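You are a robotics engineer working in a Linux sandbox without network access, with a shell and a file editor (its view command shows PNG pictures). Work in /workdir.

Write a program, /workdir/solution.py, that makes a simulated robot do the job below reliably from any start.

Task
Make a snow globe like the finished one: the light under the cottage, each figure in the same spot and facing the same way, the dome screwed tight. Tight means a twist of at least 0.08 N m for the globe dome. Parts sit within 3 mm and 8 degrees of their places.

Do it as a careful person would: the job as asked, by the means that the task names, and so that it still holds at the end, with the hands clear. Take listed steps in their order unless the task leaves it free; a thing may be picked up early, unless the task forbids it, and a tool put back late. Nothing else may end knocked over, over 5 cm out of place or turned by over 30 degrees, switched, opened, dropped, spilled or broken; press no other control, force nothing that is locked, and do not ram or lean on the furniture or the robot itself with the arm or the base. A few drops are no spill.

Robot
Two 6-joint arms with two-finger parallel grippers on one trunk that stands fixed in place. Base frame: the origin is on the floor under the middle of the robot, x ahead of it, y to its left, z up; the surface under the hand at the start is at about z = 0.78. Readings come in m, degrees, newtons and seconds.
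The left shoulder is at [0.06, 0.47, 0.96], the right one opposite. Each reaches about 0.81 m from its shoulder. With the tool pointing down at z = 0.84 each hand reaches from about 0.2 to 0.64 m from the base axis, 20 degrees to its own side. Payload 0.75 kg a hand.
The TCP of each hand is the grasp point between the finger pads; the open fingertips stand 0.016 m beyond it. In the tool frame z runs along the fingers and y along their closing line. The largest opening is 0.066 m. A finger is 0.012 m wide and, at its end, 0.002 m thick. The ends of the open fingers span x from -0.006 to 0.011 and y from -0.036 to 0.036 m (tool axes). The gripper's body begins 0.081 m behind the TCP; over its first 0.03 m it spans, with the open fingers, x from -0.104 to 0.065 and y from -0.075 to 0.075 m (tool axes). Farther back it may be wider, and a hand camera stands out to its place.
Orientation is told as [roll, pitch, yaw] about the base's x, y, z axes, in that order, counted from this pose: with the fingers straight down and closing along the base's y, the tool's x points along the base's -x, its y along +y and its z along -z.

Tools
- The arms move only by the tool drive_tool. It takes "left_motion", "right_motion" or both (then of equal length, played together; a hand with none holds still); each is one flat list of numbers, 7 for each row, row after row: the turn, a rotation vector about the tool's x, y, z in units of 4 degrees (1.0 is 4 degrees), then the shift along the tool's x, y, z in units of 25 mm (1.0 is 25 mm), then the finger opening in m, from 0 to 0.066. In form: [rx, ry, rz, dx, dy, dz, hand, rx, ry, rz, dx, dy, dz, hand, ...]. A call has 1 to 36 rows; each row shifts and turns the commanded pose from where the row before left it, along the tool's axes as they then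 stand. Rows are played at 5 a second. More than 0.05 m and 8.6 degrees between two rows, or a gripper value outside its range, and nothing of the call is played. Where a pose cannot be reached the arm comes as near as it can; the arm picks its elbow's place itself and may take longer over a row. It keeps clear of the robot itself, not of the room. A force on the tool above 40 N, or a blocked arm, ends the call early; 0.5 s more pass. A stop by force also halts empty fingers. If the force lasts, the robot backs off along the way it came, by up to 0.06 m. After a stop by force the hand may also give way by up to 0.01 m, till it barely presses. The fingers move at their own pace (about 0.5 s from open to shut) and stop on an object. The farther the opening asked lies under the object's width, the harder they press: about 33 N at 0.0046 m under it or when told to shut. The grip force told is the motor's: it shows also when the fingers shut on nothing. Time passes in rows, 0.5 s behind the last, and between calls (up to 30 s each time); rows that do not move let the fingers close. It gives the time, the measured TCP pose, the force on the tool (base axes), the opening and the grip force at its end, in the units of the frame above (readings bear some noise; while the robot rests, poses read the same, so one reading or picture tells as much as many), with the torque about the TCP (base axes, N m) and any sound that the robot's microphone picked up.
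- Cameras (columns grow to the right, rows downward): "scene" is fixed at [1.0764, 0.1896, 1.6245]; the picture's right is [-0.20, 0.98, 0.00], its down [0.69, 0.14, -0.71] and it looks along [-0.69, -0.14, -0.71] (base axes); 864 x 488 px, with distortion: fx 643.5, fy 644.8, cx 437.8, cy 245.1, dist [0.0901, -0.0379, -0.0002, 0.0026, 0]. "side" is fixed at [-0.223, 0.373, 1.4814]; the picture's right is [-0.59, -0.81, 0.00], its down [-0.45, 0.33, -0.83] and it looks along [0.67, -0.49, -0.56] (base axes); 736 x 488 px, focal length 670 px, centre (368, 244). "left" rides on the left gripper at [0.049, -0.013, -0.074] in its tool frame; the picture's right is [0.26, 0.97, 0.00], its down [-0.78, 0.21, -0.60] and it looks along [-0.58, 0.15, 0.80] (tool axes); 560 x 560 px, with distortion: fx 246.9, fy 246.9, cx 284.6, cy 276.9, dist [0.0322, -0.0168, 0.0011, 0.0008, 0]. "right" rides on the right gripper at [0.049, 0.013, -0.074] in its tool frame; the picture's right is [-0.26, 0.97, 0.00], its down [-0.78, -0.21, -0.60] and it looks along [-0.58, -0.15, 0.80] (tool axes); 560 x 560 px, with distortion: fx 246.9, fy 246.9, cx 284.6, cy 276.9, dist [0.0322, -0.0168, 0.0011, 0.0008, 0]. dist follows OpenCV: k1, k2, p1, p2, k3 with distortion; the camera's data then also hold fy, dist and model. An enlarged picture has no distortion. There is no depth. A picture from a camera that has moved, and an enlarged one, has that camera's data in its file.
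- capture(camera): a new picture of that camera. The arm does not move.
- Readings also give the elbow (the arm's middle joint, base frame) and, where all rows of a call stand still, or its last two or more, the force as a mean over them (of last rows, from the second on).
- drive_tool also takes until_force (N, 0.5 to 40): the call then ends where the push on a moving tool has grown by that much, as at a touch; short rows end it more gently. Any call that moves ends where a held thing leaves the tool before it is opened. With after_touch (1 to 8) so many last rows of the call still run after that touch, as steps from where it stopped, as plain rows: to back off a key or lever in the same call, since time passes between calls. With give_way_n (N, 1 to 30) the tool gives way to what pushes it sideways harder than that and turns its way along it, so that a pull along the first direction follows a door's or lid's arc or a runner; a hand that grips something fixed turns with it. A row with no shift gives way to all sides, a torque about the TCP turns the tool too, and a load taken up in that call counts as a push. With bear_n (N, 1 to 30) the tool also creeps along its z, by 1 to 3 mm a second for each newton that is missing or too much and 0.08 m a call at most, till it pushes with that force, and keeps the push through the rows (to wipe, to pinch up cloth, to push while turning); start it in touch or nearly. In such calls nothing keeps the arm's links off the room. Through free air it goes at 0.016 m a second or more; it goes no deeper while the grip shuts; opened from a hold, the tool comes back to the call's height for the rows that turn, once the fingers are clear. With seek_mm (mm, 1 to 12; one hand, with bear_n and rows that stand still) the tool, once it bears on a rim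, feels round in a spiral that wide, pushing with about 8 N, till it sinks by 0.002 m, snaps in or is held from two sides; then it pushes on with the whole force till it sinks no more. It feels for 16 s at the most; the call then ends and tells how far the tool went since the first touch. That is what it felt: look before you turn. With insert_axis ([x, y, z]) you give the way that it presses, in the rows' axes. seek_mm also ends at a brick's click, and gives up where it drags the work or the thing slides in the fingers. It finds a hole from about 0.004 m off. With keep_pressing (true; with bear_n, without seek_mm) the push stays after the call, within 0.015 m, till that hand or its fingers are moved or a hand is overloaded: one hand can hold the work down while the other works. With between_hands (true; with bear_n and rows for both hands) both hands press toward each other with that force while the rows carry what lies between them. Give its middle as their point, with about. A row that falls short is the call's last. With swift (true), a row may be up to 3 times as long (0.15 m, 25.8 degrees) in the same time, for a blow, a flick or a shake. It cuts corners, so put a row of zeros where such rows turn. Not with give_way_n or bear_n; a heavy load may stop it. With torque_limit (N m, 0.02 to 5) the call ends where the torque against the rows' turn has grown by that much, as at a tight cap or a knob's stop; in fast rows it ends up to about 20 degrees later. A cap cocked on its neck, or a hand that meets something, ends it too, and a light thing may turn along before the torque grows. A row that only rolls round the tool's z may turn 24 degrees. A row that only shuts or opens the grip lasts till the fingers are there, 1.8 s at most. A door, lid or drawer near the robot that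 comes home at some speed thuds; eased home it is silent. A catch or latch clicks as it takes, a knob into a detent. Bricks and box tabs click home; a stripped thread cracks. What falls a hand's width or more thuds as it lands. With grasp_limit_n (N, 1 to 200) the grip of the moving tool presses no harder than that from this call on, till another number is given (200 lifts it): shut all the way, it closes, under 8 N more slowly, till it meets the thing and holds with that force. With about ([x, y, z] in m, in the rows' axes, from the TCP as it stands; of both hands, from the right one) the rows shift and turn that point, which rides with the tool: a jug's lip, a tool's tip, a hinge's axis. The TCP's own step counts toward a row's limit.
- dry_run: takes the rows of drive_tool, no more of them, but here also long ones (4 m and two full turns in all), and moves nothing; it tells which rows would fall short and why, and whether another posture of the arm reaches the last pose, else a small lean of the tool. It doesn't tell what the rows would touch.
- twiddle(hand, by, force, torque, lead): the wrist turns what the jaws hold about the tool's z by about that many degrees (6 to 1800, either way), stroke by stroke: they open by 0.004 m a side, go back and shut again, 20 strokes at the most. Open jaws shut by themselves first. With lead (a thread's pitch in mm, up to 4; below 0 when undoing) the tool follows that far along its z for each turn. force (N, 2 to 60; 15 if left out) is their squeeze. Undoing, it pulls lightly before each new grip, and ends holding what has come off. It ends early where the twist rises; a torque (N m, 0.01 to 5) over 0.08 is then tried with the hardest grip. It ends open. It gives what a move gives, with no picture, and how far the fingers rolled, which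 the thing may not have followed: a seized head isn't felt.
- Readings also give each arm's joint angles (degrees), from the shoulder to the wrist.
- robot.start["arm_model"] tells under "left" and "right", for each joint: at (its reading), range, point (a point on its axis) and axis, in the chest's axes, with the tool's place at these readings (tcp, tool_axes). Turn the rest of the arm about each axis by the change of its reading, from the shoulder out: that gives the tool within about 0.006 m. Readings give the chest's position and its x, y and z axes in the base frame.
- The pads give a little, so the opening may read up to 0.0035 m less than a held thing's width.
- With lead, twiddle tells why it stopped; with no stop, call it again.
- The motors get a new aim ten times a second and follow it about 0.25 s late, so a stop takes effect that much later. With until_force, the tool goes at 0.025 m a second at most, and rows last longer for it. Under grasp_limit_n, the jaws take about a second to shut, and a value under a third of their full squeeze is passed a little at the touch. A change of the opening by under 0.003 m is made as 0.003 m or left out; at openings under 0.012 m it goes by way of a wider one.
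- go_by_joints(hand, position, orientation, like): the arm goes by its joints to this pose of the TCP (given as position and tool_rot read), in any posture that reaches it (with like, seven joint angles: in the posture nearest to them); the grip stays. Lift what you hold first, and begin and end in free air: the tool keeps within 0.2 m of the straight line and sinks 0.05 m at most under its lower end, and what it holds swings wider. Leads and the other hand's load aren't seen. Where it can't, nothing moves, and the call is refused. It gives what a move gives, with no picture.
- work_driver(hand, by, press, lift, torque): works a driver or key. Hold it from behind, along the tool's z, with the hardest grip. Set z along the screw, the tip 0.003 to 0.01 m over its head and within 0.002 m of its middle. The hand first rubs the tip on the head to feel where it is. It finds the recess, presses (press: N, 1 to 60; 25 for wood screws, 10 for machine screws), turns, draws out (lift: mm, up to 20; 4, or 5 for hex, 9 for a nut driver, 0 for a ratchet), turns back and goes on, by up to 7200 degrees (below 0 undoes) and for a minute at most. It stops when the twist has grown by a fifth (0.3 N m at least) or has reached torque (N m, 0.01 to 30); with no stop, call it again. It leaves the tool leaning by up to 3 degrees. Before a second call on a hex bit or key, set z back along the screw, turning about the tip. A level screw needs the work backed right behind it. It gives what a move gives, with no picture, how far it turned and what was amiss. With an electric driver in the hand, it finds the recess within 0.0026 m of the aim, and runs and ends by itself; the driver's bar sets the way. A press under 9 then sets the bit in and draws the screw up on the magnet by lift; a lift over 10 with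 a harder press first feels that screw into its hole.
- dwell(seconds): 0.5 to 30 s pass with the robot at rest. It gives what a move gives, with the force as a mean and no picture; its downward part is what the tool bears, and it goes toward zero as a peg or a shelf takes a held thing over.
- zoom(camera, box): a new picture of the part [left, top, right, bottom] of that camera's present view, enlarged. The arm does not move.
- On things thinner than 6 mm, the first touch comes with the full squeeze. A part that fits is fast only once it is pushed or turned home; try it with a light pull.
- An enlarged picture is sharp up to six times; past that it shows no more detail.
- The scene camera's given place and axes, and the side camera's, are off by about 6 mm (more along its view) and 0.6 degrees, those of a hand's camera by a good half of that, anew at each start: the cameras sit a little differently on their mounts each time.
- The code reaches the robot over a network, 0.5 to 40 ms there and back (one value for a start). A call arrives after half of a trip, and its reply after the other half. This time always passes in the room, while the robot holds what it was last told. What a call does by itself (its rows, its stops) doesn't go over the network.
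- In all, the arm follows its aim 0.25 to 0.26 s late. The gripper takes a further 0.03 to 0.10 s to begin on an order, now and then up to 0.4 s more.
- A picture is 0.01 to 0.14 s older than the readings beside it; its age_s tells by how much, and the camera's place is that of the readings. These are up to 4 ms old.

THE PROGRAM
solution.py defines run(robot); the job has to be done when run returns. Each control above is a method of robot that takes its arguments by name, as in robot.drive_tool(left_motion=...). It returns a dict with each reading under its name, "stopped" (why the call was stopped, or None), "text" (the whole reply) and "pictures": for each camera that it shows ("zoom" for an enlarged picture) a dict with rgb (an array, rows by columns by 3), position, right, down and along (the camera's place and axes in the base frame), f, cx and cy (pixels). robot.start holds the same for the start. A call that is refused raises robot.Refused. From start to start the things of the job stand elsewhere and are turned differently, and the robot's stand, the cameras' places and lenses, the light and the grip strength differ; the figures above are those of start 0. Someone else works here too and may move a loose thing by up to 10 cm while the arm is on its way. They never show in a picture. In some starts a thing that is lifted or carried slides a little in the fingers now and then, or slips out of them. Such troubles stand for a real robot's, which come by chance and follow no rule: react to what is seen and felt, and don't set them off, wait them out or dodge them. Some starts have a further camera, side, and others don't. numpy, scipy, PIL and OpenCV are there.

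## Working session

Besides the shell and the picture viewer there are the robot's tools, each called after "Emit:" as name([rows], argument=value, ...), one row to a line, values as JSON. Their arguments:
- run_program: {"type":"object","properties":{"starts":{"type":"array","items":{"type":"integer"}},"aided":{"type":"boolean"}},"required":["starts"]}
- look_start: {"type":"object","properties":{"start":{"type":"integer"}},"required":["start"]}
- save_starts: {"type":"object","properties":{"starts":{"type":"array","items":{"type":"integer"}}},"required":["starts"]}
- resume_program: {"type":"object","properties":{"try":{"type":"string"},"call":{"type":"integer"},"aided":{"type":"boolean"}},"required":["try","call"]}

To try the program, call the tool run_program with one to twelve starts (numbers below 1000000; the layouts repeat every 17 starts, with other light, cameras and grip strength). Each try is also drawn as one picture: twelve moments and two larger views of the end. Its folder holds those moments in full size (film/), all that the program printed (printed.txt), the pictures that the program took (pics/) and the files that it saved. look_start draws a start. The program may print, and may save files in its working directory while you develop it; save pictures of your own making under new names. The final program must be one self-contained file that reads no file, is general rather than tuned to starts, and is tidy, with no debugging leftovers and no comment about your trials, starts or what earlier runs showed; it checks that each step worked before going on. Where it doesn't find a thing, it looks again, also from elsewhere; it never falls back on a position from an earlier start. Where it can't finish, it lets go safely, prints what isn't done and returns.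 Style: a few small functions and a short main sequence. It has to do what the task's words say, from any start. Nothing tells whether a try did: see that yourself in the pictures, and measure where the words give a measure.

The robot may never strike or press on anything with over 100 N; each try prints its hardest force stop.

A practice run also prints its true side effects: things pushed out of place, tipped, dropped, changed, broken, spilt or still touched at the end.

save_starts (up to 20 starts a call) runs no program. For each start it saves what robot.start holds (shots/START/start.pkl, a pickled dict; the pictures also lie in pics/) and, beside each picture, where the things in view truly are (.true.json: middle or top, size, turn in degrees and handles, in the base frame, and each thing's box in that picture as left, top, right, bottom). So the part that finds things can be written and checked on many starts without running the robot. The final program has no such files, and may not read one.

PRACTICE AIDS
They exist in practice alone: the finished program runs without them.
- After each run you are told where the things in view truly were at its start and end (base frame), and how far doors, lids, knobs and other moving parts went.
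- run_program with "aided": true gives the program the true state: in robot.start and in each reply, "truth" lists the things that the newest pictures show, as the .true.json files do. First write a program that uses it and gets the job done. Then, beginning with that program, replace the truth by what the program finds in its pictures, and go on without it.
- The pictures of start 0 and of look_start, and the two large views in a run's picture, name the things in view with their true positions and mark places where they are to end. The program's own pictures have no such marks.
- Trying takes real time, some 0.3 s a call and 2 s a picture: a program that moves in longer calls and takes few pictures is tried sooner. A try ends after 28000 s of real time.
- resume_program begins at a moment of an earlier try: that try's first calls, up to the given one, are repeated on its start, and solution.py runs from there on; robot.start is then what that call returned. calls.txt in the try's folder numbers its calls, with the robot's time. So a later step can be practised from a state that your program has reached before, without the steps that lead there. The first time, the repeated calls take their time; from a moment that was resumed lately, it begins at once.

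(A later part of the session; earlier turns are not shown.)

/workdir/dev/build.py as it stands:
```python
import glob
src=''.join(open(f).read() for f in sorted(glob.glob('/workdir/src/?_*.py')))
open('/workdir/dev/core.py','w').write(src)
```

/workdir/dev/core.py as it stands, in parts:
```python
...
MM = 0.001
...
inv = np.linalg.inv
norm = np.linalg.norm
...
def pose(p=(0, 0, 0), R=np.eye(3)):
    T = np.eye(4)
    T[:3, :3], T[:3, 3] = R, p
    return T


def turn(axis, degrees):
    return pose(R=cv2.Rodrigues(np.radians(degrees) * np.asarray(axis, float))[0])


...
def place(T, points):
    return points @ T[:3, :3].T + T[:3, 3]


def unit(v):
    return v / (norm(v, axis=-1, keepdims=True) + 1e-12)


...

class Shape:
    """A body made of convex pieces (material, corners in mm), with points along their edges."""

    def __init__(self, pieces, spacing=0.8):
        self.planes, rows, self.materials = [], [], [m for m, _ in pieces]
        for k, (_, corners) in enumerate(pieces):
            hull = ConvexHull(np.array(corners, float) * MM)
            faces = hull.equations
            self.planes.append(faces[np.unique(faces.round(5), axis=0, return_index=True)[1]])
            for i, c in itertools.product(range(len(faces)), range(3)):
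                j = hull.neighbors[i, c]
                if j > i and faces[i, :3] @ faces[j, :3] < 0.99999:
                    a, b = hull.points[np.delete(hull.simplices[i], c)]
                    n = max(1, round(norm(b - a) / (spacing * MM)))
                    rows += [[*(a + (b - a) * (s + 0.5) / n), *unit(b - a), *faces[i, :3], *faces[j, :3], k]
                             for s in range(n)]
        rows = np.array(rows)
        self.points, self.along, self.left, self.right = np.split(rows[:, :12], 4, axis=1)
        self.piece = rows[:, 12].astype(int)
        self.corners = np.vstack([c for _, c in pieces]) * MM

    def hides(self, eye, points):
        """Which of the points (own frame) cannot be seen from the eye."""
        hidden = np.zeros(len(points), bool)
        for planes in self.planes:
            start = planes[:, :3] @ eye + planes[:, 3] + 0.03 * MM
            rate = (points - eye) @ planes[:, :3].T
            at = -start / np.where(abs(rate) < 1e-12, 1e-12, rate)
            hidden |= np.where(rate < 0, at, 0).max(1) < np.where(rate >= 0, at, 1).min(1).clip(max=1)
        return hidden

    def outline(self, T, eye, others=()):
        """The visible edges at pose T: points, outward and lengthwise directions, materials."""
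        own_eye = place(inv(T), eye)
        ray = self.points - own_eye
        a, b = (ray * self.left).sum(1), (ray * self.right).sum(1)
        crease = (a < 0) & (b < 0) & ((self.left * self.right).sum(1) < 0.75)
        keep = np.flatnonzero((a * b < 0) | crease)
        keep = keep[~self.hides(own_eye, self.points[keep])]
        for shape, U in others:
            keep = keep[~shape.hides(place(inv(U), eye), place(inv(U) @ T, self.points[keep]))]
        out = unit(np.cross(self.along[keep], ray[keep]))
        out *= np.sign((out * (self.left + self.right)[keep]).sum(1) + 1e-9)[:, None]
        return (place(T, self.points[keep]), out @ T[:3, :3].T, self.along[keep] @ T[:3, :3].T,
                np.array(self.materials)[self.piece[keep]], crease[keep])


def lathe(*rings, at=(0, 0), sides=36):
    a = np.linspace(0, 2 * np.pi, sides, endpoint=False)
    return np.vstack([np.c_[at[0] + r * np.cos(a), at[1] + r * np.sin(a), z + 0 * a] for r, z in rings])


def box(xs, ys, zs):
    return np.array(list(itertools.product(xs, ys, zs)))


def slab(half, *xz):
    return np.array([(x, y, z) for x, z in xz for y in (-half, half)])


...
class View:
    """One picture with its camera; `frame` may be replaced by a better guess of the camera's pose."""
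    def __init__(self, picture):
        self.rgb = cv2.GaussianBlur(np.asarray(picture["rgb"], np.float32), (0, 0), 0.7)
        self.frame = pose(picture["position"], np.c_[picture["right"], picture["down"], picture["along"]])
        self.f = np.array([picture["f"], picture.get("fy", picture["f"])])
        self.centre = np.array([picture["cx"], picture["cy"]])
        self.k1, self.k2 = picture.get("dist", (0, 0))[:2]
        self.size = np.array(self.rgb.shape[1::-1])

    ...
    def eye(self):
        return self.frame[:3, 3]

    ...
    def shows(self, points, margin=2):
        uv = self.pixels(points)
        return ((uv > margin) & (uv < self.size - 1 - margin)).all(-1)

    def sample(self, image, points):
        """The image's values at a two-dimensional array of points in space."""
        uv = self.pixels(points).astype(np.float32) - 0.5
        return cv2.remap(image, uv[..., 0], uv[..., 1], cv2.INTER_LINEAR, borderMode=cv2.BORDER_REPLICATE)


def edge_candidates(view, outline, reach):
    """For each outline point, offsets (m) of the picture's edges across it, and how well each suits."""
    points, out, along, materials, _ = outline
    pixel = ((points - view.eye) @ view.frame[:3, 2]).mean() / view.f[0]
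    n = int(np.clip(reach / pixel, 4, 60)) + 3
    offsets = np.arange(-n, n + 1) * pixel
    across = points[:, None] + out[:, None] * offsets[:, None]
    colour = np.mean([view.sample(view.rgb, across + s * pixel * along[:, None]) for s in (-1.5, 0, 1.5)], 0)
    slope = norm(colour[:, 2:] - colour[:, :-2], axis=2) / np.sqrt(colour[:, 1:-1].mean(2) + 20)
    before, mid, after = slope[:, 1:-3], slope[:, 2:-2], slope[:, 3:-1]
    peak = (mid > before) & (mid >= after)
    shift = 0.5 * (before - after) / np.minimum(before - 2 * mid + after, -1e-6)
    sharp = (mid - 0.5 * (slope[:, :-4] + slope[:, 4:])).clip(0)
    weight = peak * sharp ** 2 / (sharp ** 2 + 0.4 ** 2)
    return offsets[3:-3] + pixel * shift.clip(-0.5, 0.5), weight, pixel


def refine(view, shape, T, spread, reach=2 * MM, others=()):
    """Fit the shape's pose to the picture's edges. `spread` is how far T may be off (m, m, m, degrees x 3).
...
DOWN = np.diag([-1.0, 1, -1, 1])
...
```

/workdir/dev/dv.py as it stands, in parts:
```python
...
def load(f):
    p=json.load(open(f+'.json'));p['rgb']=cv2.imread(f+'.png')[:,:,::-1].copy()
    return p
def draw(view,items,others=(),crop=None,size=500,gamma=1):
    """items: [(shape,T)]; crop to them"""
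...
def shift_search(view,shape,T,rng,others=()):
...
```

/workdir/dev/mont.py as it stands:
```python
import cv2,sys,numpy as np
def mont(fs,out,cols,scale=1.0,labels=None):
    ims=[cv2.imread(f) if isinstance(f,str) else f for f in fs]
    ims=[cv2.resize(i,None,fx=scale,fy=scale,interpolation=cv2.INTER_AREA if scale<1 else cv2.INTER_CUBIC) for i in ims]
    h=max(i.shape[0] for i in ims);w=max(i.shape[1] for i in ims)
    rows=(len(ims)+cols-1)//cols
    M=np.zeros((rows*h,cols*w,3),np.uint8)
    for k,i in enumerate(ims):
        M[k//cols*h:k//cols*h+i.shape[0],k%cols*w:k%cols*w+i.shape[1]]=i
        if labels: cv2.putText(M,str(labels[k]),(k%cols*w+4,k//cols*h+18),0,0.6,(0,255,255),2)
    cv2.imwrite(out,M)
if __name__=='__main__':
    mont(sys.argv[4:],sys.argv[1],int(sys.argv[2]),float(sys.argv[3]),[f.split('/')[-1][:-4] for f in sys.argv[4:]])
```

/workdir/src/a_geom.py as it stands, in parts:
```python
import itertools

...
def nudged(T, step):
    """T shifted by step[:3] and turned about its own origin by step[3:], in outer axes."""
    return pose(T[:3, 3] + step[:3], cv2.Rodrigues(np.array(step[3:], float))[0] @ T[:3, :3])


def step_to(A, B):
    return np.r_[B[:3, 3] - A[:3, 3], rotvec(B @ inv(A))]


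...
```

```bash
cd /workdir; python3 - <<'E'
s=open('src/a_geom.py').read()
a=s.index("class Shape:");b=s.index("def lathe")
new='''class Shape:
    """A body made of convex pieces (colour, corners in mm), with points along its edges."""

    def __init__(self, *pieces, spacing=0.8):
        self.pieces, self.planes, rows = pieces, [], []
        for k, (_, corners) in enumerate(pieces):
            hull = ConvexHull(np.array(corners, float) * MM)
            faces = hull.equations
            self.planes.append(faces[np.unique(faces.round(5), axis=0, return_index=True)[1]])
            for i, c in itertools.product(range(len(faces)), range(3)):
                j = hull.neighbors[i, c]
                if j > i and faces[i, :3] @ faces[j, :3] < 0.99999:
                    a, b = hull.points[np.delete(hull.simplices[i], c)]
                    n = max(1, round(norm(b - a) / (spacing * MM)))
                    rows += [[*(a + (b - a) * (s + 0.5) / n), *unit(b - a), *faces[i, :3], *faces[j, :3], k]
                             for s in range(n)]
        rows = np.array(rows)
        colours = np.array([colour for colour, _ in pieces])[rows[:, 12].astype(int)]
        seam = np.zeros(len(rows), bool)
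        for (colour, _), planes in zip(pieces, self.planes):
            for one, other in (rows[:, 6:9], rows[:, 9:12]), (rows[:, 9:12], rows[:, 6:9]):
                seam |= (colours == colour) & (depth(planes, rows[:, :3] + (0.4 * one - 0.1 * other) * MM) < 0)
        self.points, self.along, self.left, self.right = np.split(rows[~seam, :12], 4, axis=1)
        self.colours = colours[~seam]
        self.corners = np.vstack([corners for _, corners in pieces]) * MM

    def hides(self, eye, points):
        """Which of the points (own frame) cannot be seen from the eye."""
        hidden = np.zeros(len(points), bool)
        for planes in self.planes:
            start = planes[:, :3] @ eye + planes[:, 3] + 0.03 * MM
            rate = (points - eye) @ planes[:, :3].T
            at = -start / np.where(abs(rate) < 1e-12, 1e-12, rate)
            hidden |= np.where(rate < 0, at, 0).max(1) < np.where(rate >= 0, at, 1).min(1).clip(max=1)
        return hidden

    def outline(self, T, eye, others=()):
        """The visible edges at pose T: points, outward and lengthwise directions, colours, and which are creases."""
        own_eye = place(inv(T), eye)
        ray = self.points - own_eye
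        a, b = (ray * self.left).sum(1), (ray * self.right).sum(1)
        crease = (a < 0) & (b < 0) & ((self.left * self.right).sum(1) < 0.75)
        keep = np.flatnonzero((a * b < 0) | crease)
        keep = keep[~self.hides(own_eye, self.points[keep])]
        for shape, U in others:
            keep = keep[~shape.hides(place(inv(U), eye), place(inv(U) @ T, self.points[keep]))]
        out = unit(np.cross(self.along[keep], ray[keep]))
        out *= np.sign((out * (self.left + self.right)[keep]).sum(1) + 1e-9)[:, None]
        return (place(T, self.points[keep]), out @ T[:3, :3].T, self.along[keep] @ T[:3, :3].T,
                self.colours[keep], crease[keep])


def depth(planes, points):
    """Roughly how far the points lie outside a convex piece (below 0: inside)."""
    return (points @ planes[:, :3].T + planes[:, 3]).max(-1)


'''
s=s[:a]+new+s[b:]
s+='''

def fir(*tiers):
    return Shape(("tan", lathe((3.2, 0), (4, 0.8), (4, 9.5))), ("tan", lathe((8, 9.5), (8, 19.5))),
                 *[("green", lathe((r, z), (r, z + 3), (top_r, top_z))) for r, z, top_r, top_z in tiers])


def fingers(gap):
    """The outer 41 mm of the two fingers, in the tool's frame."""
    return Shape(*[("black", np.vstack([box((0, 9.3), side * (gap / MM / 2 + np.array([0, 1.85])), [16]),
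                                        box((-14.5, 17.7), side * (gap / MM / 2 + np.array([3.9, 19.3])), [-25])]))
                   for side in (-1, 1)])


DEER_SIDE = [
    [(-11.4, 13.3), (-8.4, 13.3), (-7.7, 24.3), (-10.5, 24.3)], [(-6.4, 13.3), (-3.6, 13.3), (-4.1, 24.3), (-6.7, 24.3)],
    [(1.2, 13.3), (4.1, 13.3), (4.3, 24.3), (1.6, 24.3)], [(6.5, 13.3), (9.3, 13.3), (8.3, 24.3), (5.5, 24.3)],
    [(-10.5, 24.1), (8.3, 24.3), (9.5, 28.8), (8.8, 31.1), (4.6, 33.2), (-7.7, 32.8), (-10.7, 30.3), (-11.3, 27.8)],
    [(4.6, 33.2), (7.3, 39.6), (10.3, 40), (10.7, 35.6), (8.8, 31.1)],
    [(10.3, 40), (14.7, 38.8), (15.5, 36.9), (14.2, 35.1), (10.7, 35.6)],
    [(3.8, 46.5), (4.9, 47.1), (8.7, 40.8), (7.3, 39.6)], [(11.1, 46.6), (12.3, 46.1), (10.3, 40), (8.7, 40.8)],
    [(-14, 32.7), (-13, 33.9), (-9.4, 31.8), (-11, 29.8)]]
SHAPES = {
    "light": Shape(("white", lathe((7.2, 0), (8, 0.8), (8, 16))), ("yellow", lathe((4, 16), (4, 21), (2, 24)))),
    "cottage": Shape(("red", box((-18, 18), (-14, 14), (0, 26))),
                     ("white", np.vstack([box((-19, 19), (-16, 16), (26, 26.4)), box((-19, 19), [0], [41])]))),
    "tall fir": fir((12.9, 19.5, 7.05, 38.17), (10.57, 38.17, 4.56, 56.83), (7.69, 56.83, 0.7, 75.5)),
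    "small fir": fir((10.91, 19.5, 5.95, 30.83), (8.93, 30.83, 3.87, 42.17), (6.55, 42.17, 0.6, 53.5)),
    "lantern": Shape(("black", lathe((3.2, 0), (4, 0.8), (4, 9.5))), ("black", lathe((7, 9.5), (7, 17.5), (3, 20.5))),
                     ("black", lathe((3, 20.5), (3, 48.5))), ("yellow", lathe((6, 48.5), (6, 57.5))),
                     ("black", lathe((7, 57.5), (7, 59.5), (1, 65.5)))),
    "deer": Shape(("brown", box((-7, 7), (-4, 4), (0, 9.5))), ("brown", box((-13, 13), (-4, 4), (9.5, 13.4))),
                  *[("brown", slab(4, *corners)) for corners in DEER_SIDE]),
    "board": Shape(("wood", box((-85, 85), (-62.5, 62.5), (0, 16))), spacing=3),
    "dome": Shape(("yellow", lathe((60, 0), (60, 11.2), sides=72)), ("yellow", lathe((13.1, 123.4), (13.1, 137.3), (7, 141))), spacing=2),
    "plinth": Shape(("red", lathe((66, 0), (66, 5), sides=72)), ("red", lathe((63, 5), (63, 10), (61, 25), sides=72)),
                    ("white", lathe((54.05, 35.9), (54.05, 36), sides=72)),
                    *[("hole", lathe((4.25, 36), (4.25, 36.02), at=at, sides=24)) for at in ((-36, 8), (36, 8), (22, -30))],
                    ("hole", box((-21.25, -6.75), (-32.25, -23.75), (36, 36.02))),
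                    ("white", box((-18.4, 18.4), (7.6, 36.4), (36, 36.02))), spacing=1.5),
}
'''
open('src/a_geom.py','w').write(s)
E
python3 dev/build.py; cd dev; cat > data.py <<'E'
import pickle,glob
from core import *
NAMES={'globe plinth':'plinth','globe dome':'dome','figure board':'board','button light':'light','toy cottage':'cottage','tall fir':'tall fir','small fir':'small fir','toy deer':'deer','toy lantern':'lantern','finished snow globe':'sample'}
def truth_pose(t):
    T=pose([*t['centre'][:2],t['foot_top_z'][0]])@turn(Z,t['yaw'])
    if t['name']=='toy deer': T=T@pose([-.00075,0,0])
    return T
def runs(pat='../runs/0[01][92]_start1??'):
    for d in sorted(glob.glob(pat)):
        try: TR,log=pickle.load(open(d+'/out.pkl','rb'))
        except FileNotFoundError: continue
        for l in log: l['pic']['rgb']=cv2.imdecode(l['pic']['rgb'],1);l['zoom']='dist' not in l['pic']
        yield int(d.split('start')[1]),TR,log
E
cat > t8.py <<'E'
from data import *
from dv import shift_search,draw,mont
import collections
S=collections.defaultdict(list);ims=[];fits={}
for s,TR,log in runs():
    for i,l in enumerate(log):
        if not l['zoom'] or l['tag'] not in NAMES or NAMES[l['tag']] not in SHAPES: continue
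        t=TR[l['tag']];n=NAMES[l['tag']]
        if t['tilt']: continue
        v=View(l['pic']);sh=SHAPES[n]
        T=shift_search(v,sh,truth_pose(t),.022)
        T,q=refine(v,sh,T,[.004]*3+[3]*3 if l['cam']!='scene' else [.003]*3+[.7]*3,3*MM)
        fits[s,i]=(T,q)
        if s in(105,): ims.append(draw(v,[(sh,T)],size=300))
        if q<.45: continue
        P,out,al,col,cr=sh.outline(T,v.eye);k=v.shows(P,6)
        c=v.sample(v.rgb,(P-out*1.0*MM)[k][:,None])[:,0]
        for m in set(col): S[n,m].append(c[(col[k]==m)&~cr[k]] if m!='hole' else c[col[k]==m])
        c=v.sample(v.rgb,(P+out*4*MM)[k][:,None])[:,0]
        if n in('light','small fir'): S['table','x'].append(c)
pickle.dump((dict(S),fits),open('col.pkl','wb'))
mont(ims,'m1.png',6)
for k,v in sorted(S.items()):
    c=np.vstack(v)+8
    if len(c)==0: continue
    f=np.c_[np.log(c[:,0]/c[:,1]),np.log(c[:,2]/c[:,1]),c.max(1)-8]
    print('%-10s %-7s'%k,len(v),*['%s'%np.percentile(f[:,j],[5,25,50,75,95]).round(2 if j<2 else 0) for j in range(3)])
E
time python3 t8.py
```

```text
board      wood    28 [-0.04  0.14  0.18  0.21  0.25] [-0.35 -0.31 -0.26 -0.21  0.14] [ 52.  93. 194. 222. 248.]
cottage    red     20 [0.05 0.79 0.9  0.98 1.08] [-0.17 -0.07 -0.04 -0.02  0.01] [ 62.  84. 107. 127. 181.]
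cottage    white   21 [-0.05 -0.02 -0.    0.01  0.04] [-0.02 -0.    0.    0.01  0.04] [159. 207. 232. 252. 255.]
deer       brown   26 [0.13 0.18 0.24 0.36 0.43] [-0.52 -0.44 -0.31 -0.15 -0.11] [ 58.  94. 108. 123. 162.]
dome       yellow  26 [0.03 0.12 0.15 0.19 0.25] [-0.78 -0.55 -0.43 -0.33 -0.1 ] [ 40.  89. 133. 166. 234.]
lantern    black   25 [-0.03  0.02  0.07  0.18  0.24] [-0.36 -0.18 -0.02  0.02  0.07] [ 45.  57.  67.  81. 141.]
lantern    yellow  25 [0.06 0.13 0.16 0.18 0.21] [-0.73 -0.68 -0.64 -0.53 -0.06] [ 57. 149. 192. 226. 244.]
light      white   25 [-0.05 -0.    0.    0.03  0.07] [-0.17 -0.02 -0.    0.01  0.05] [ 79. 122. 198. 248. 255.]
light      yellow  25 [-0.    0.1   0.14  0.17  0.22] [-0.82 -0.76 -0.71 -0.64 -0.33] [172. 205. 225. 246. 255.]
plinth     hole    24 [-0.05 -0.01  0.02  0.32  0.82] [-0.02  0.    0.02  0.06  0.23] [ 20.  51.  86. 107. 134.]
plinth     red     24 [-0.04  0.37  0.75  0.91  1.13] [-0.04 -0.02  0.01  0.05  0.16] [ 30.  87. 112. 125. 147.]
plinth     white   24 [-0.05 -0.02 -0.    0.01  0.04] [-0.02 -0.    0.    0.02  0.04] [154. 221. 233. 244. 254.]
small fir  green   20 [-0.52 -0.47 -0.44 -0.39 -0.31] [-0.41 -0.37 -0.35 -0.32 -0.26] [ 61.  75.  87.  98. 115.]
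small fir  tan     18 [-0.46  0.07  0.12  0.15  0.18] [-0.39 -0.28 -0.25 -0.22 -0.07] [ 63.  86. 104. 140. 161.]
table      x       45 [-0.44 -0.06 -0.03 -0.01  0.1 ] [-0.37  0.04  0.11  0.14  0.17] [ 47.  77. 103. 140. 207.]
tall fir   green   22 [-0.53 -0.47 -0.42 -0.38 -0.25] [-0.42 -0.38 -0.35 -0.31 -0.25] [ 64.  77.  91. 105. 139.]
tall fir   tan     15 [-0.37  0.07  0.13  0.16  0.23] [-0.4  -0.28 -0.25 -0.23 -0.2 ] [ 62.  79. 100. 134. 159.]
real	0m42.276s
user	0m48.098s
sys	0m1.655s
```

View /workdir/dev/m1.png

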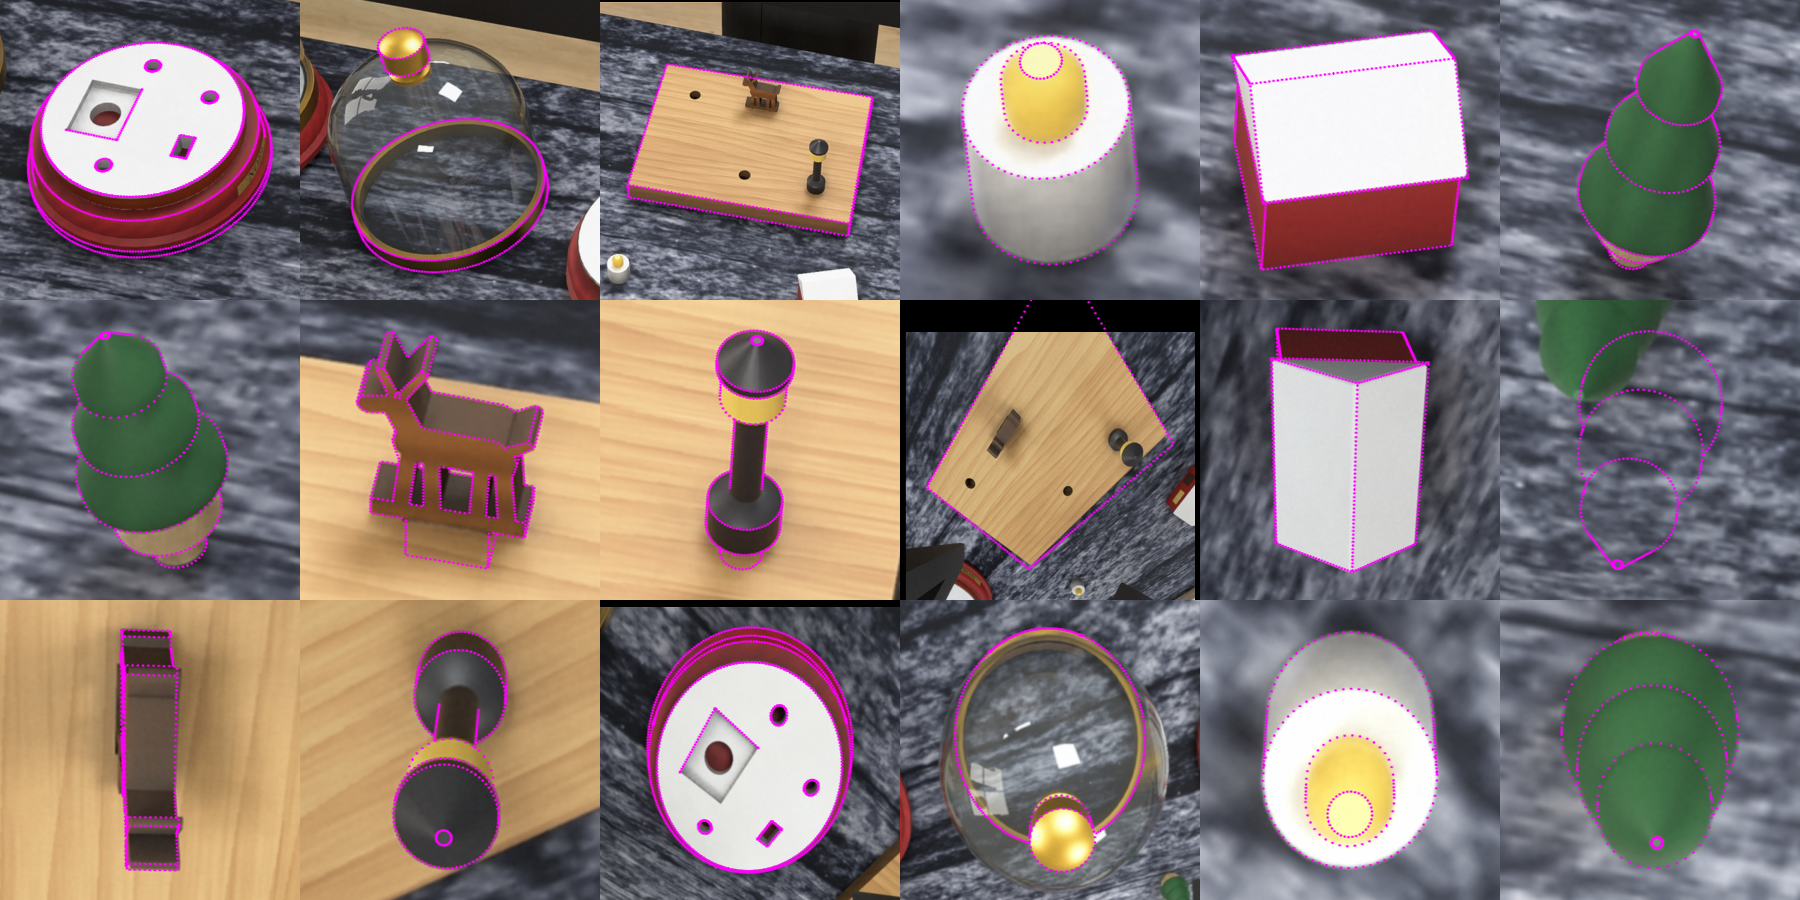

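```bash
cd /workdir/dev; cat > t9.py <<'E'
from data import *
from mont import mont
S,fits=pickle.load(open('col.pkl','rb'))
ims=[];lab=[]
def rect(v,T,o,a,b,w,h,s=8):
    u,vv=np.meshgrid(np.arange(w*s)/s,np.arange(h*s)/s)
    P=(np.array(o)+u[...,None]*np.array(a)+vv[...,None]*np.array(b))*MM
    return v.sample(v.rgb,place(T,P))[:,:,::-1].astype(np.uint8)
for s,TR,log in runs():
    for i,l in enumerate(log):
        if (s,i) not in fits: continue
        T,q=fits[s,i];v=View(l['pic'])
        if l['tag']=='toy cottage' and q>.5:
            e=unit(place(inv(T),v.eye))
            if e[1]<-.4: ims.append(rect(v,T,(-20,-14,28),X,-Z,40,30));lab.append(f"{s}{l['cam'][0]}")
        if l['tag']=='figure board' and l['cam']=='scene' and s<104:
            cv2.imwrite('m2.png',rect(v,T,(-90,70,16),X,-Y,180,140,4))
        if l['tag']=='finished snow globe': pass
for s,TR,log in runs():
    if s in(103,105,106,110,117):
        for l in log:
            if l['tag']=='finished snow globe': ims.append(cv2.resize(l['pic']['rgb'][:,188:676,::-1],(320,320))[40:280]);lab.append(str(s))
mont(ims,'m1.png',5,1,lab)
E
python3 t9.py
```

```text
(no output)
```

View /workdir/dev/m1.png

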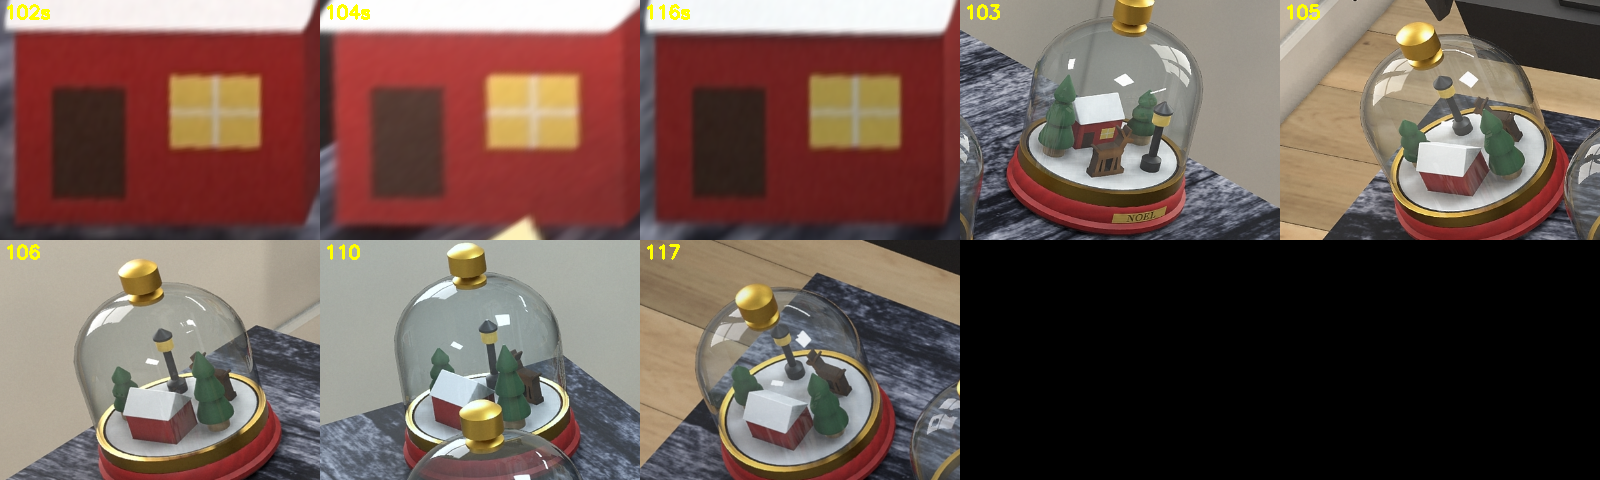

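```bash
cd /workdir; cat > src/b_view.py <<'E'


# ---------------------------------------------------------------- pictures and pose fitting

TINTS = {  # ln(red / green), ln(blue / green), how far each may be off, and the range of brightness
    "white": (0, 0, 0.08, 0.1, 110, 999), "black": (0, 0, 0.12, 0.16, 1, 95), "hole": (0, 0, 9, 9, 1, 170),
    "red": (0.95, -0.03, 0.55, 0.2, 25, 999), "green": (-0.45, -0.35, 0.25, 0.25, 25, 999),
    "yellow": (0.14, -0.7, 0.16, 0.36, 60, 999), "tan": (0.13, -0.26, 0.12, 0.15, 45, 999),
    "brown": (0.32, -0.36, 0.24, 0.3, 20, 165), "wood": (0.19, -0.28, 0.12, 0.16, 55, 999)}


class View:
    """One picture with its camera, whose pose is `frame`."""

    def __init__(self, picture):
        self.rgb = cv2.GaussianBlur(np.asarray(picture["rgb"], np.float32), (0, 0), 0.7)
        self.frame = pose(picture["position"], np.c_[picture["right"], picture["down"], picture["along"]])
        self.f = np.array([picture["f"], picture.get("fy", picture["f"])])
        self.centre = np.array([picture["cx"], picture["cy"]])
        self.k1, self.k2 = picture.get("dist", (0, 0))[:2]
        self.size = np.array(self.rgb.shape[1::-1])
        self.tints = {}

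    @property
    def eye(self):
        return self.frame[:3, 3]

    def pixels(self, points):
        p = place(inv(self.frame), points)
        xy = p[..., :2] / p[..., 2:].clip(0.005)
        r = (xy[..., :1] ** 2 + xy[..., 1:] ** 2).clip(max=3)
        return self.centre + self.f * xy * (1 + self.k1 * r + self.k2 * r * r)

    def pixel_size(self, point):
        return max((point - self.eye) @ self.frame[:3, 2], 0.02) / self.f[0]

    def shows(self, points, margin=2):
        uv = self.pixels(points)
        return ((uv > margin) & (uv < self.size - 1 - margin)).all(-1)

    def sample(self, image, points, border=cv2.BORDER_CONSTANT):
        """The image's values at a two-dimensional array of points in space."""
        uv = self.pixels(points).astype(np.float32) - 0.5
        return cv2.remap(image, uv[..., 0], uv[..., 1], cv2.INTER_LINEAR, borderMode=border)

    def tint(self, colour):
        """How well each pixel suits the colour, from 0 to 1."""
        if colour not in self.tints:
            u, v, du, dv, dark, bright = TINTS[colour]
            r, g, b = np.log(self.rgb + 8).transpose(2, 0, 1)
            light = self.rgb.max(2) + 1
            miss = ((r - g - u) / du) ** 2 + ((b - g - v) / dv) ** 2
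            self.tints[colour] = 1 / (1 + miss ** 3 + (dark / light) ** 8 + (light / bright) ** 8)
        return self.tints[colour]


def grid(reach, step, a=X, b=Y):
    s = np.arange(-round(reach / step), round(reach / step) + 1) * step
    return (s[:, None, None] * a + s[:, None] * b).reshape(-1, 3)


def match(view, shape, poses, shifts, grain, others=()):
    """Of all the poses, each shifted in all the ways, the one whose outline best parts its colours from the rest."""
    best = 0.0, poses[0]
    for T in poses:
        points, out, _, colours, crease = shape.outline(T, view.eye, others)
        score, total = np.zeros(len(shifts)), 1e-9
        for colour in set(colours[~crease]):
            k = np.flatnonzero((colours == colour) & ~crease)
            weight, k = len(k) ** 0.5, k[::len(k) // 40 + 1]
            inner, outer = (view.sample(view.tint(colour), points[k] + s * out[k] + shifts[:, None]) for s in (-grain, grain))
            score, total = score + weight * (inner * (1 - 0.8 * outer)).mean(1), total + weight
        if score.max() / total > best[0]:
            best = score.max() / total, pose(shifts[score.argmax()]) @ T
    return best


def edge_candidates(view, outline, reach):
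    """For each outline point, offsets (m) of the picture's edges across it, and how well each suits."""
    points, out, along, colours, crease = outline
    pixel = view.pixel_size(points.mean(0))
    n = int(np.clip(reach / pixel, 4, 80)) + 3
    offsets = np.arange(-n, n + 1) * pixel
    across = points[:, None] + out[:, None] * offsets[:, None]
    rgb = np.mean([view.sample(view.rgb, across + s * pixel * along[:, None], cv2.BORDER_REPLICATE) for s in (-1.5, 0, 1.5)], 0)
    slope = norm(rgb[:, 2:] - rgb[:, :-2], axis=2) / np.sqrt(rgb[:, 1:-1].mean(2) + 20)
    before, mid, after = slope[:, 1:-3], slope[:, 2:-2], slope[:, 3:-1]
    shift = 0.5 * (before - after) / np.minimum(before - 2 * mid + after, -1e-6)
    sharp = (mid - 0.5 * (slope[:, :-4] + slope[:, 4:])).clip(0) * ((mid > before) & (mid >= after))
    tint = np.zeros(across.shape[:2])
    for colour in set(colours):
        tint[colours == colour] = view.sample(view.tint(colour), across[colours == colour])
    inner, outer = tint[:, :-6], tint[:, 6:]
    suits = np.where(crease[:, None], np.maximum(inner, outer), inner * (1 - 0.3 * outer))
    return offsets[3:-3] + pixel * shift.clip(-0.5, 0.5), sharp ** 2 / (sharp ** 2 + 0.3 ** 2) * (0.1 + 0.9 * suits), pixel


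def refine(view, shape, T, spread, reach=2 * MM, others=()):
    """Fit the shape's pose to the picture's edges. `spread` is how far T may be off (mm x 3, degrees x 3).
    Gives the pose and the share of its outline that was found."""
    start, share = T, 0.0
    prior = np.diag((np.array(spread) * np.r_[MM, MM, MM, np.radians([1, 1, 1])]) ** -2.0)
    for width in reach * np.array([1, 0.6, 0.3, 0.12, 0.05]):
        outline = shape.outline(T, view.eye, others)
        outline = [a[view.shows(outline[0])] for a in outline]
        points, out, crease = outline[0], outline[1], outline[4]
        if (~crease).sum() < 12:
            return start, 0.0
        offsets, weight, pixel = edge_candidates(view, outline, 2 * width)
        J = np.c_[out, np.cross(points - T[:3, 3], out)]
        step, drift = np.zeros(6), step_to(start, T)
        for sigma in np.maximum(width * np.linspace(0.7, 0.35, 6), 0.8 * pixel):
            w = weight * np.exp(-0.5 * ((offsets - (J @ step)[:, None]) / sigma) ** 2)
            w /= (w.sum(1, keepdims=True) + 0.15) * (sigma + 0.1 * MM) ** 2 * len(points) / 100
            step = np.linalg.solve(J.T @ (J * w.sum(1)[:, None]) + prior, J.T @ (w * offsets).sum(1) - prior @ drift)
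        T = nudged(T, step)
        near = abs(offsets - (J @ step)[:, None]) < pixel + 0.15 * MM
        share = (weight * near).max(1)[~crease].mean()
    return T, share


# ---------------------------------------------------------------- finding things

Kind = collections.namedtuple("Kind", "colour grain yaws lying")
KINDS = {  # telling colour, search step, yaws to try, and how else it may lie (turns about its x and y)
    "sample": Kind("red", 3 * MM, range(0, 360, 30), []),
    "plinth": Kind("white", 2.5 * MM, range(0, 360, 6), []),
    "dome": Kind("yellow", 2.5 * MM, [0], []),
    "board": Kind("wood", 3 * MM, range(0, 180, 6), []),
    "cottage": Kind("red", 1.5 * MM, range(0, 180, 10), [(137.4, 0), (85.6, 0), (0, 87.8)]),
    "tall fir": Kind("green", 1.5 * MM, [0], [(0, 97.1)]),
    "small fir": Kind("green", 1.5 * MM, [0], [(0, 99.9)]),
    "lantern": Kind("yellow", 1.2 * MM, [0], [(0, 90)]),
    "deer": Kind("brown", 1.2 * MM, range(0, 360, 10), [(90, 0), (-90, 0)]),
    "light": Kind("yellow", 1.2 * MM, [0], [(0, 90)])}


def resting(name, xy, level, lying=(0, 0), yaw=0):
    """The pose of a thing that rests at this level with its middle over xy."""
    T = turn(Z, yaw) @ turn(X, lying[0]) @ turn(Y, lying[1])
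    corners = place(T, SHAPES[name].corners)
    return pose([*(xy - place(T, SHAPES[name].middle)[:2]), level - corners[:, 2].min()]) @ T


def spun(name, T, degrees):
    """The thing's pose turned about the upright through its middle."""
    middle = place(T, SHAPES[name].middle)
    return pose(middle) @ turn(Z, degrees) @ pose(-middle) @ T


def blobs(view, name, spots, level):
    """Those of the spots (rows by columns by 3) where the thing's telling colour gathers, the strongest first."""
    shape, colour = SHAPES[name], KINDS[name].colour
    patch = shape.points[shape.colours == colour]
    if name == "dome":
        patch = patch[patch[:, 2] > 0.1]
    spots = spots + Z * (level + patch[:, 2].mean())
    sigma = 0.7 * patch.std(0).mean() / view.pixel_size(spots[view.shows(spots)].reshape(-1, 3).mean(0))
    tint = view.tint(colour)
    heat = view.sample(cv2.GaussianBlur(tint, (0, 0), sigma) - 0.7 * cv2.GaussianBlur(tint, (0, 0), 3 * sigma), spots)
    peaks = (heat == cv2.dilate(heat, np.ones((7, 7)))) & (heat > 0.03)
    return spots[peaks][np.argsort(-heat[peaks]), :2]
E
python3 - <<'E'
s=open('/workdir/src/a_geom.py').read()
s=s.replace("import itertools","import collections\nimport itertools")
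s=s.replace("        self.corners = np.vstack([corners for _, corners in pieces]) * MM\n","        self.corners = np.vstack([corners for _, corners in pieces]) * MM\n        self.middle = (self.corners.min(0) + self.corners.max(0)) / 2\n        self.radius = norm(self.corners - self.middle, axis=1).max()\n")
s+='''SEATS = {  # where each part's foot belongs in the plinth's frame, as in the finished globe
    "light": (0, 22, 24), "cottage": (0, 22, 32), "tall fir": (-36, 8, 26.5), "small fir": (36, 8, 26.5),
    "deer": (-14, -28, 26.5), "lantern": (22, -30, 26.5), "dome": (0, 0, 25)}
SHAPES["sample"] = Shape(*SHAPES["plinth"].pieces[:2], spacing=2,
                         *[(colour, np.add(corners, SEATS[name])) for name in ("dome", "cottage", "tall fir", "small fir")
                           for colour, corners in SHAPES[name].pieces if colour != "tan"])
'''
open('/workdir/src/a_geom.py','w').write(s)
E
python3 dev/build.py; cd dev; cat > t10.py <<'E'
from data import *
from dv import draw,mont
import time,sys
TABLE=.78
spots=np.stack(np.meshgrid(np.arange(.17,.72,.003),np.arange(-.68,.5,.003),[0]),-1)[:,:,0]
for s,TR,log in runs():
    v=View(log[0]['pic']);out=[]
    for tn,n in NAMES.items():
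        if tn not in TR: continue
        t=TR[tn];lev=t['foot_top_z'][0]
        B=blobs(v,n,spots,TABLE)
        d=norm(B-t['centre'][:2],axis=1)
        k=np.flatnonzero(d<(.075 if n in('plinth','sample','board') else .035))
        out.append(f"{n[:4]} {k[0] if len(k) else -1}/{len(B)} {d[k[0]]*1e3 if len(k) else 0:.0f}")
    print(s,v.eye.round(1),' | '.join(out))
E
time python3 t10.py
```

```text
102 [1.1 0.2 1.6] plin 1/45 23 | dome 0/92 20 | boar 1/19 25 | ligh 13/289 13 | cott 4/11 19 | tall 0/6 9 | smal 0/7 7 | deer 0/121 13 | lant 3/222 12 | samp 1/5 46
103 [-0.3  0.3  1.4] plin 0/51 26 | dome 0/45 33 | boar 0/7 37 | ligh 0/88 24 | cott 3/17 25 | tall 0/6 8 | smal 0/6 12 | deer 0/65 23 | lant 0/76 24 | samp 1/5 38
104 [ 1.2 -0.1  1.4] plin 0/45 6 | dome 1/80 12 | boar 0/13 24 | ligh 0/238 4 | cott 4/16 16 | tall 0/4 25 | smal 1/4 7 | deer 0/98 2 | lant 0/181 5 | samp 1/6 58
105 [1.  0.2 1.6] plin 0/48 23 | dome 2/63 21 | boar 1/11 7 | ligh 37/216 11 | cott 3/8 12 | tall 0/7 5 | smal 0/7 15 | deer 0/97 15 | lant 3/160 13 | samp 1/4 55
106 [1.  0.4 1.5] plin 0/43 9 | dome 2/50 21 | boar 0/10 13 | ligh 0/140 5 | cott 2/7 16 | tall 0/6 27 | smal 0/7 12 | deer 0/79 7 | lant 1/105 5 | samp 1/4 57
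107 [1.  0.3 1.6] plin 1/42 29 | dome 1/76 12 | boar 0/10 30 | ligh 17/246 18 | cott 4/14 14 | tall 0/5 11 | smal 0/5 11 | deer 0/106 14 | lant 4/179 14 | samp 1/5 39
108 [0.8 0.5 1.6] plin 1/37 7 | dome 0/59 9 | boar 0/7 18 | ligh 17/167 9 | cott 3/10 11 | tall 0/7 10 | smal 0/11 4 | deer 0/100 9 | lant 7/129 5 | samp 1/5 46
110 [0.9 0.7 1.4] plin 0/13 9 | dome 0/58 12 | boar 0/7 19 | ligh 3/187 4 | cott 0/9 7 | tall 0/5 14 | smal 0/6 4 | deer 0/87 3 | lant 0/137 7 | samp 2/5 54
113 [0.9 0.3 1.6] plin 0/39 4 | dome 0/55 26 | boar 1/6 35 | ligh 31/177 16 | cott 4/7 17 | tall 1/7 24 | smal 0/7 16 | deer 0/89 12 | lant 16/134 13 | samp 1/4 63
114 [-0.2  0.4  1.5] plin 0/28 20 | dome 1/39 21 | boar 0/4 27 | ligh 1/91 29 | cott 2/14 8 | tall 0/6 7 | smal 0/7 7 | deer 0/76 14 | lant 0/82 17 | samp 1/6 42
116 [-0.2  0.3  1.6] plin 0/52 12 | dome 0/54 8 | boar 0/13 33 | ligh 18/153 2 | cott 4/16 13 | tall 0/6 7 | smal 0/6 6 | deer 0/105 6 | lant 0/123 4 | samp 1/7 55
117 [1.  0.3 2. ] plin 1/40 6 | dome 0/91 21 | boar 0/12 27 | ligh 151/213 21 | cott 0/17 24 | tall 0/8 25 | smal 1/9 23 | deer 0/119 19 | lant 12/199 23 | samp 3/7 62
118 [-0.   0.4  1.7] plin 0/58 25 | dome 0/73 22 | boar 0/11 32 | ligh 19/230 16 | cott 2/17 26 | tall 1/6 26 | smal 0/8 16 | deer 0/107 13 | lant 4/175 13 | samp -1/6 0
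real	0m9.677s
user	0m10.212s
sys	0m0.135s
```

```bash
cd /workdir/dev; cat > t11.py <<'E'
from data import *
from dv import draw,mont
np.set_printoptions(precision=1,suppress=True,linewidth=170,floatmode='fixed')
ims=[]
for s,TR,log in runs():
  for h in('left','right'):
    out=[]
    for l in log:
        if l['cam']!=h or not(l['tag']=='fingers' or (not l['zoom'] and l['tag'] in('globe plinth','figure board'))): continue
        r=l['reply'];R=Rotation.from_euler("xyz", r[h+"_tool_rot"], degrees=True).as_matrix()
        v=View(l['pic']);v.frame=inv(pose(r[h+'_position'],R)@DOWN)@v.frame
        sh=fingers(r[h+'_grip_width'])
        sc,T=match(v,sh,[pose(v.frame[:3,2]*d*MM) for d in(-6,0,6)],grid(9*MM,MM,*v.frame[:3,:2].T),1*MM)
        T,q=refine(v,sh,T,[4,4,4,.3,.3,.3],2.5*MM)
        out.append(f"{r[h+'_grip_width']*1e3:.1f} {T[:3,3]/MM} {q:.2f}")
        if s==105: ims.append(draw(v,[(sh,T)],size=360,gamma=.6))
    if s<108: print(s,h[0],' | '.join(out))
mont(ims,'m1.png',5)
E
time python3 t11.py
```

```text
Traceback (most recent call last):
  File "/workdir/dev/t11.py", line 10, in <module>
    r=l['reply'];R=Rotation.from_euler("xyz", r[h+"_tool_rot"], degrees=True).as_matrix()
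                                              ~^^^^^^^^^^^^^^^
KeyError: 'left_tool_rot'

real	0m1.247s
user	0m1.845s
sys	0m0.084s
```

```bash
cd /workdir/dev; sed -i "s/for l in log:\$/for i,l in enumerate(log):/; s/r=l\['reply'\];/r=l['reply'] if l['zoom'] else log[i+1]['reply'];/" t11.py; time python3 t11.py; python3 -c "
from data import *
s,TR,log=next(runs())
print(log[0]['reply'].keys())
for l in log[11:13]: print({k:v for k,v in l['pic'].items() if k!='rgb'})"
```

```text
102 l 66.0 [-1.6 -1.4  1.6] 0.45 | 39.9 [-1.4 -1.6  0.9] 0.47 | 39.9 [-1.4 -1.6  1.0] 0.62 | 20.1 [-3.2 -1.2  5.7] 0.34 | 20.1 [-3.5 -1.3  6.7] 0.31
102 r 66.0 [ 3.3  1.3 -6.6] 0.57 | 39.9 [ 3.2  1.3 -6.6] 0.58 | 39.9 [ 3.2  1.4 -6.4] 0.80 | 20.1 [ 0.5 -0.1  0.3] 0.47 | 20.1 [ 1.0  0.3 -0.7] 0.50
103 l 65.9 [ 2.5 -1.1 -3.4] 0.65 | 40.0 [ 2.5 -1.2 -3.7] 0.55 | 40.0 [ 2.0 -1.0 -1.7] 0.65 | 20.2 [ 0.9 -0.9  0.6] 0.55 | 20.2 [-1.1 -0.8  6.0] 0.39
103 r 65.9 [ 8.1  1.2 -2.2] 0.56 | 40.0 [ 8.1  1.1 -1.8] 0.55 | 40.0 [ 7.9  1.1 -0.7] 0.65 | 20.2 [ 7.7  1.0 -0.8] 0.45 | 20.2 [6.0 0.8 4.8] 0.49
104 l 65.9 [-1.9 -0.4 -5.3] 0.43 | 40.2 [-3.0 -0.1 -2.7] 0.40 | 40.2 [-4.8 -0.3  2.6] 0.36 | 19.9 [-1.6 -0.5 -5.6] 0.35 | 19.9 [-4.8  0.1  4.4] 0.16
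104 r 65.9 [-0.1 -1.3 -1.2] 0.61 | 40.2 [-0.6 -1.5 -0.0] 0.63 | 40.2 [-0.6 -1.4  0.2] 0.81 | 19.9 [ 0.3 -1.1 -2.4] 0.57 | 19.9 [-0.7 -1.4  0.5] 0.60 | 65.5 [-0.1 -0.6 -0.6] 0.61
105 l 66.0 [-4.5 -0.2  5.7] 0.58 | 40.0 [-4.4 -0.2  5.2] 0.49 | 40.0 [-4.7 -0.1  6.5] 0.59 | 20.0 [-4.9 -0.1  6.5] 0.42 | 20.0 [-4.7 -0.1  6.2] 0.49
105 r 66.0 [-6.7  0.6  4.6] 0.57 | 40.0 [-7.2  0.5  5.3] 0.56 | 40.0 [-7.4  0.4  6.0] 0.67 | 20.0 [-6.6  0.6  4.2] 0.51 | 20.0 [-7.5  0.3  6.5] 0.53
106 l 66.1 [ 1.6 -1.2 -0.1] 0.56 | 39.9 [ 1.8 -1.1  0.3] 0.51 | 39.9 [ 2.0 -1.2  0.2] 0.63 | 19.9 [ 2.7 -1.4 -2.4] 0.45 | 19.9 [ 2.5 -1.3 -1.5] 0.53
106 r 66.1 [-1.9 -5.6 -0.6] 0.56 | 39.9 [-1.7 -5.9 -2.1] 0.61 | 39.9 [-2.0 -6.0 -1.1] 0.75 | 19.9 [-2.0 -6.0 -0.9] 0.63 | 19.9 [-2.0 -6.0 -0.8] 0.65 | 65.8 [-1.0 -6.0 -1.5] 0.57
107 l 66.0 [ 0.3 -4.5  0.2] 0.50 | 40.0 [-0.3 -4.7 -7.6] 0.39 | 40.0 [ 0.3 -4.5  0.7] 0.62 | 19.9 [ 0.8 -4.7 -1.3] 0.44 | 19.9 [ 0.4 -4.6 -0.3] 0.51
107 r 66.0 [ 1.2  0.6 -3.2] 0.57 | 40.0 [ 1.3  0.4 -2.1] 0.58 | 40.0 [ 1.2  0.4 -1.5] 0.77 | 19.9 [ 1.4  0.4 -2.6] 0.55 | 19.9 [0.4 0.1 0.4] 0.64
dict_keys(['stopped', 'text', 'taken', 'truth'])
{'position': array([0.3271, 0.1226, 1.0274]), 'right': array([ 0.6078,  0.7917, -0.0615]), 'down': array([ 0.5277, -0.3447,  0.7763]), 'along': array([ 0.5934, -0.5043, -0.6273]), 'f': 246.9, 'cx': 284.6, 'cy': 276.9, 'fy': 246.9, 'dist': array([ 0.0322, -0.0168,  0.0011,  0.0008,  0.    ]), 'model': 'radial', 'age_s': 0.028}
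{'position': array([0.3271, 0.1226, 1.0274]), 'right': array([ 0.6078,  0.7917, -0.0615]), 'down': array([ 0.5277, -0.3447,  0.7763]), 'along': array([ 0.5934, -0.5043, -0.6273]), 'f': 498.9, 'cx': 270.8, 'cy': 557.1, 'age_s': 0.035}
real	0m13.696s
user	0m14.173s
sys	0m0.136s
```

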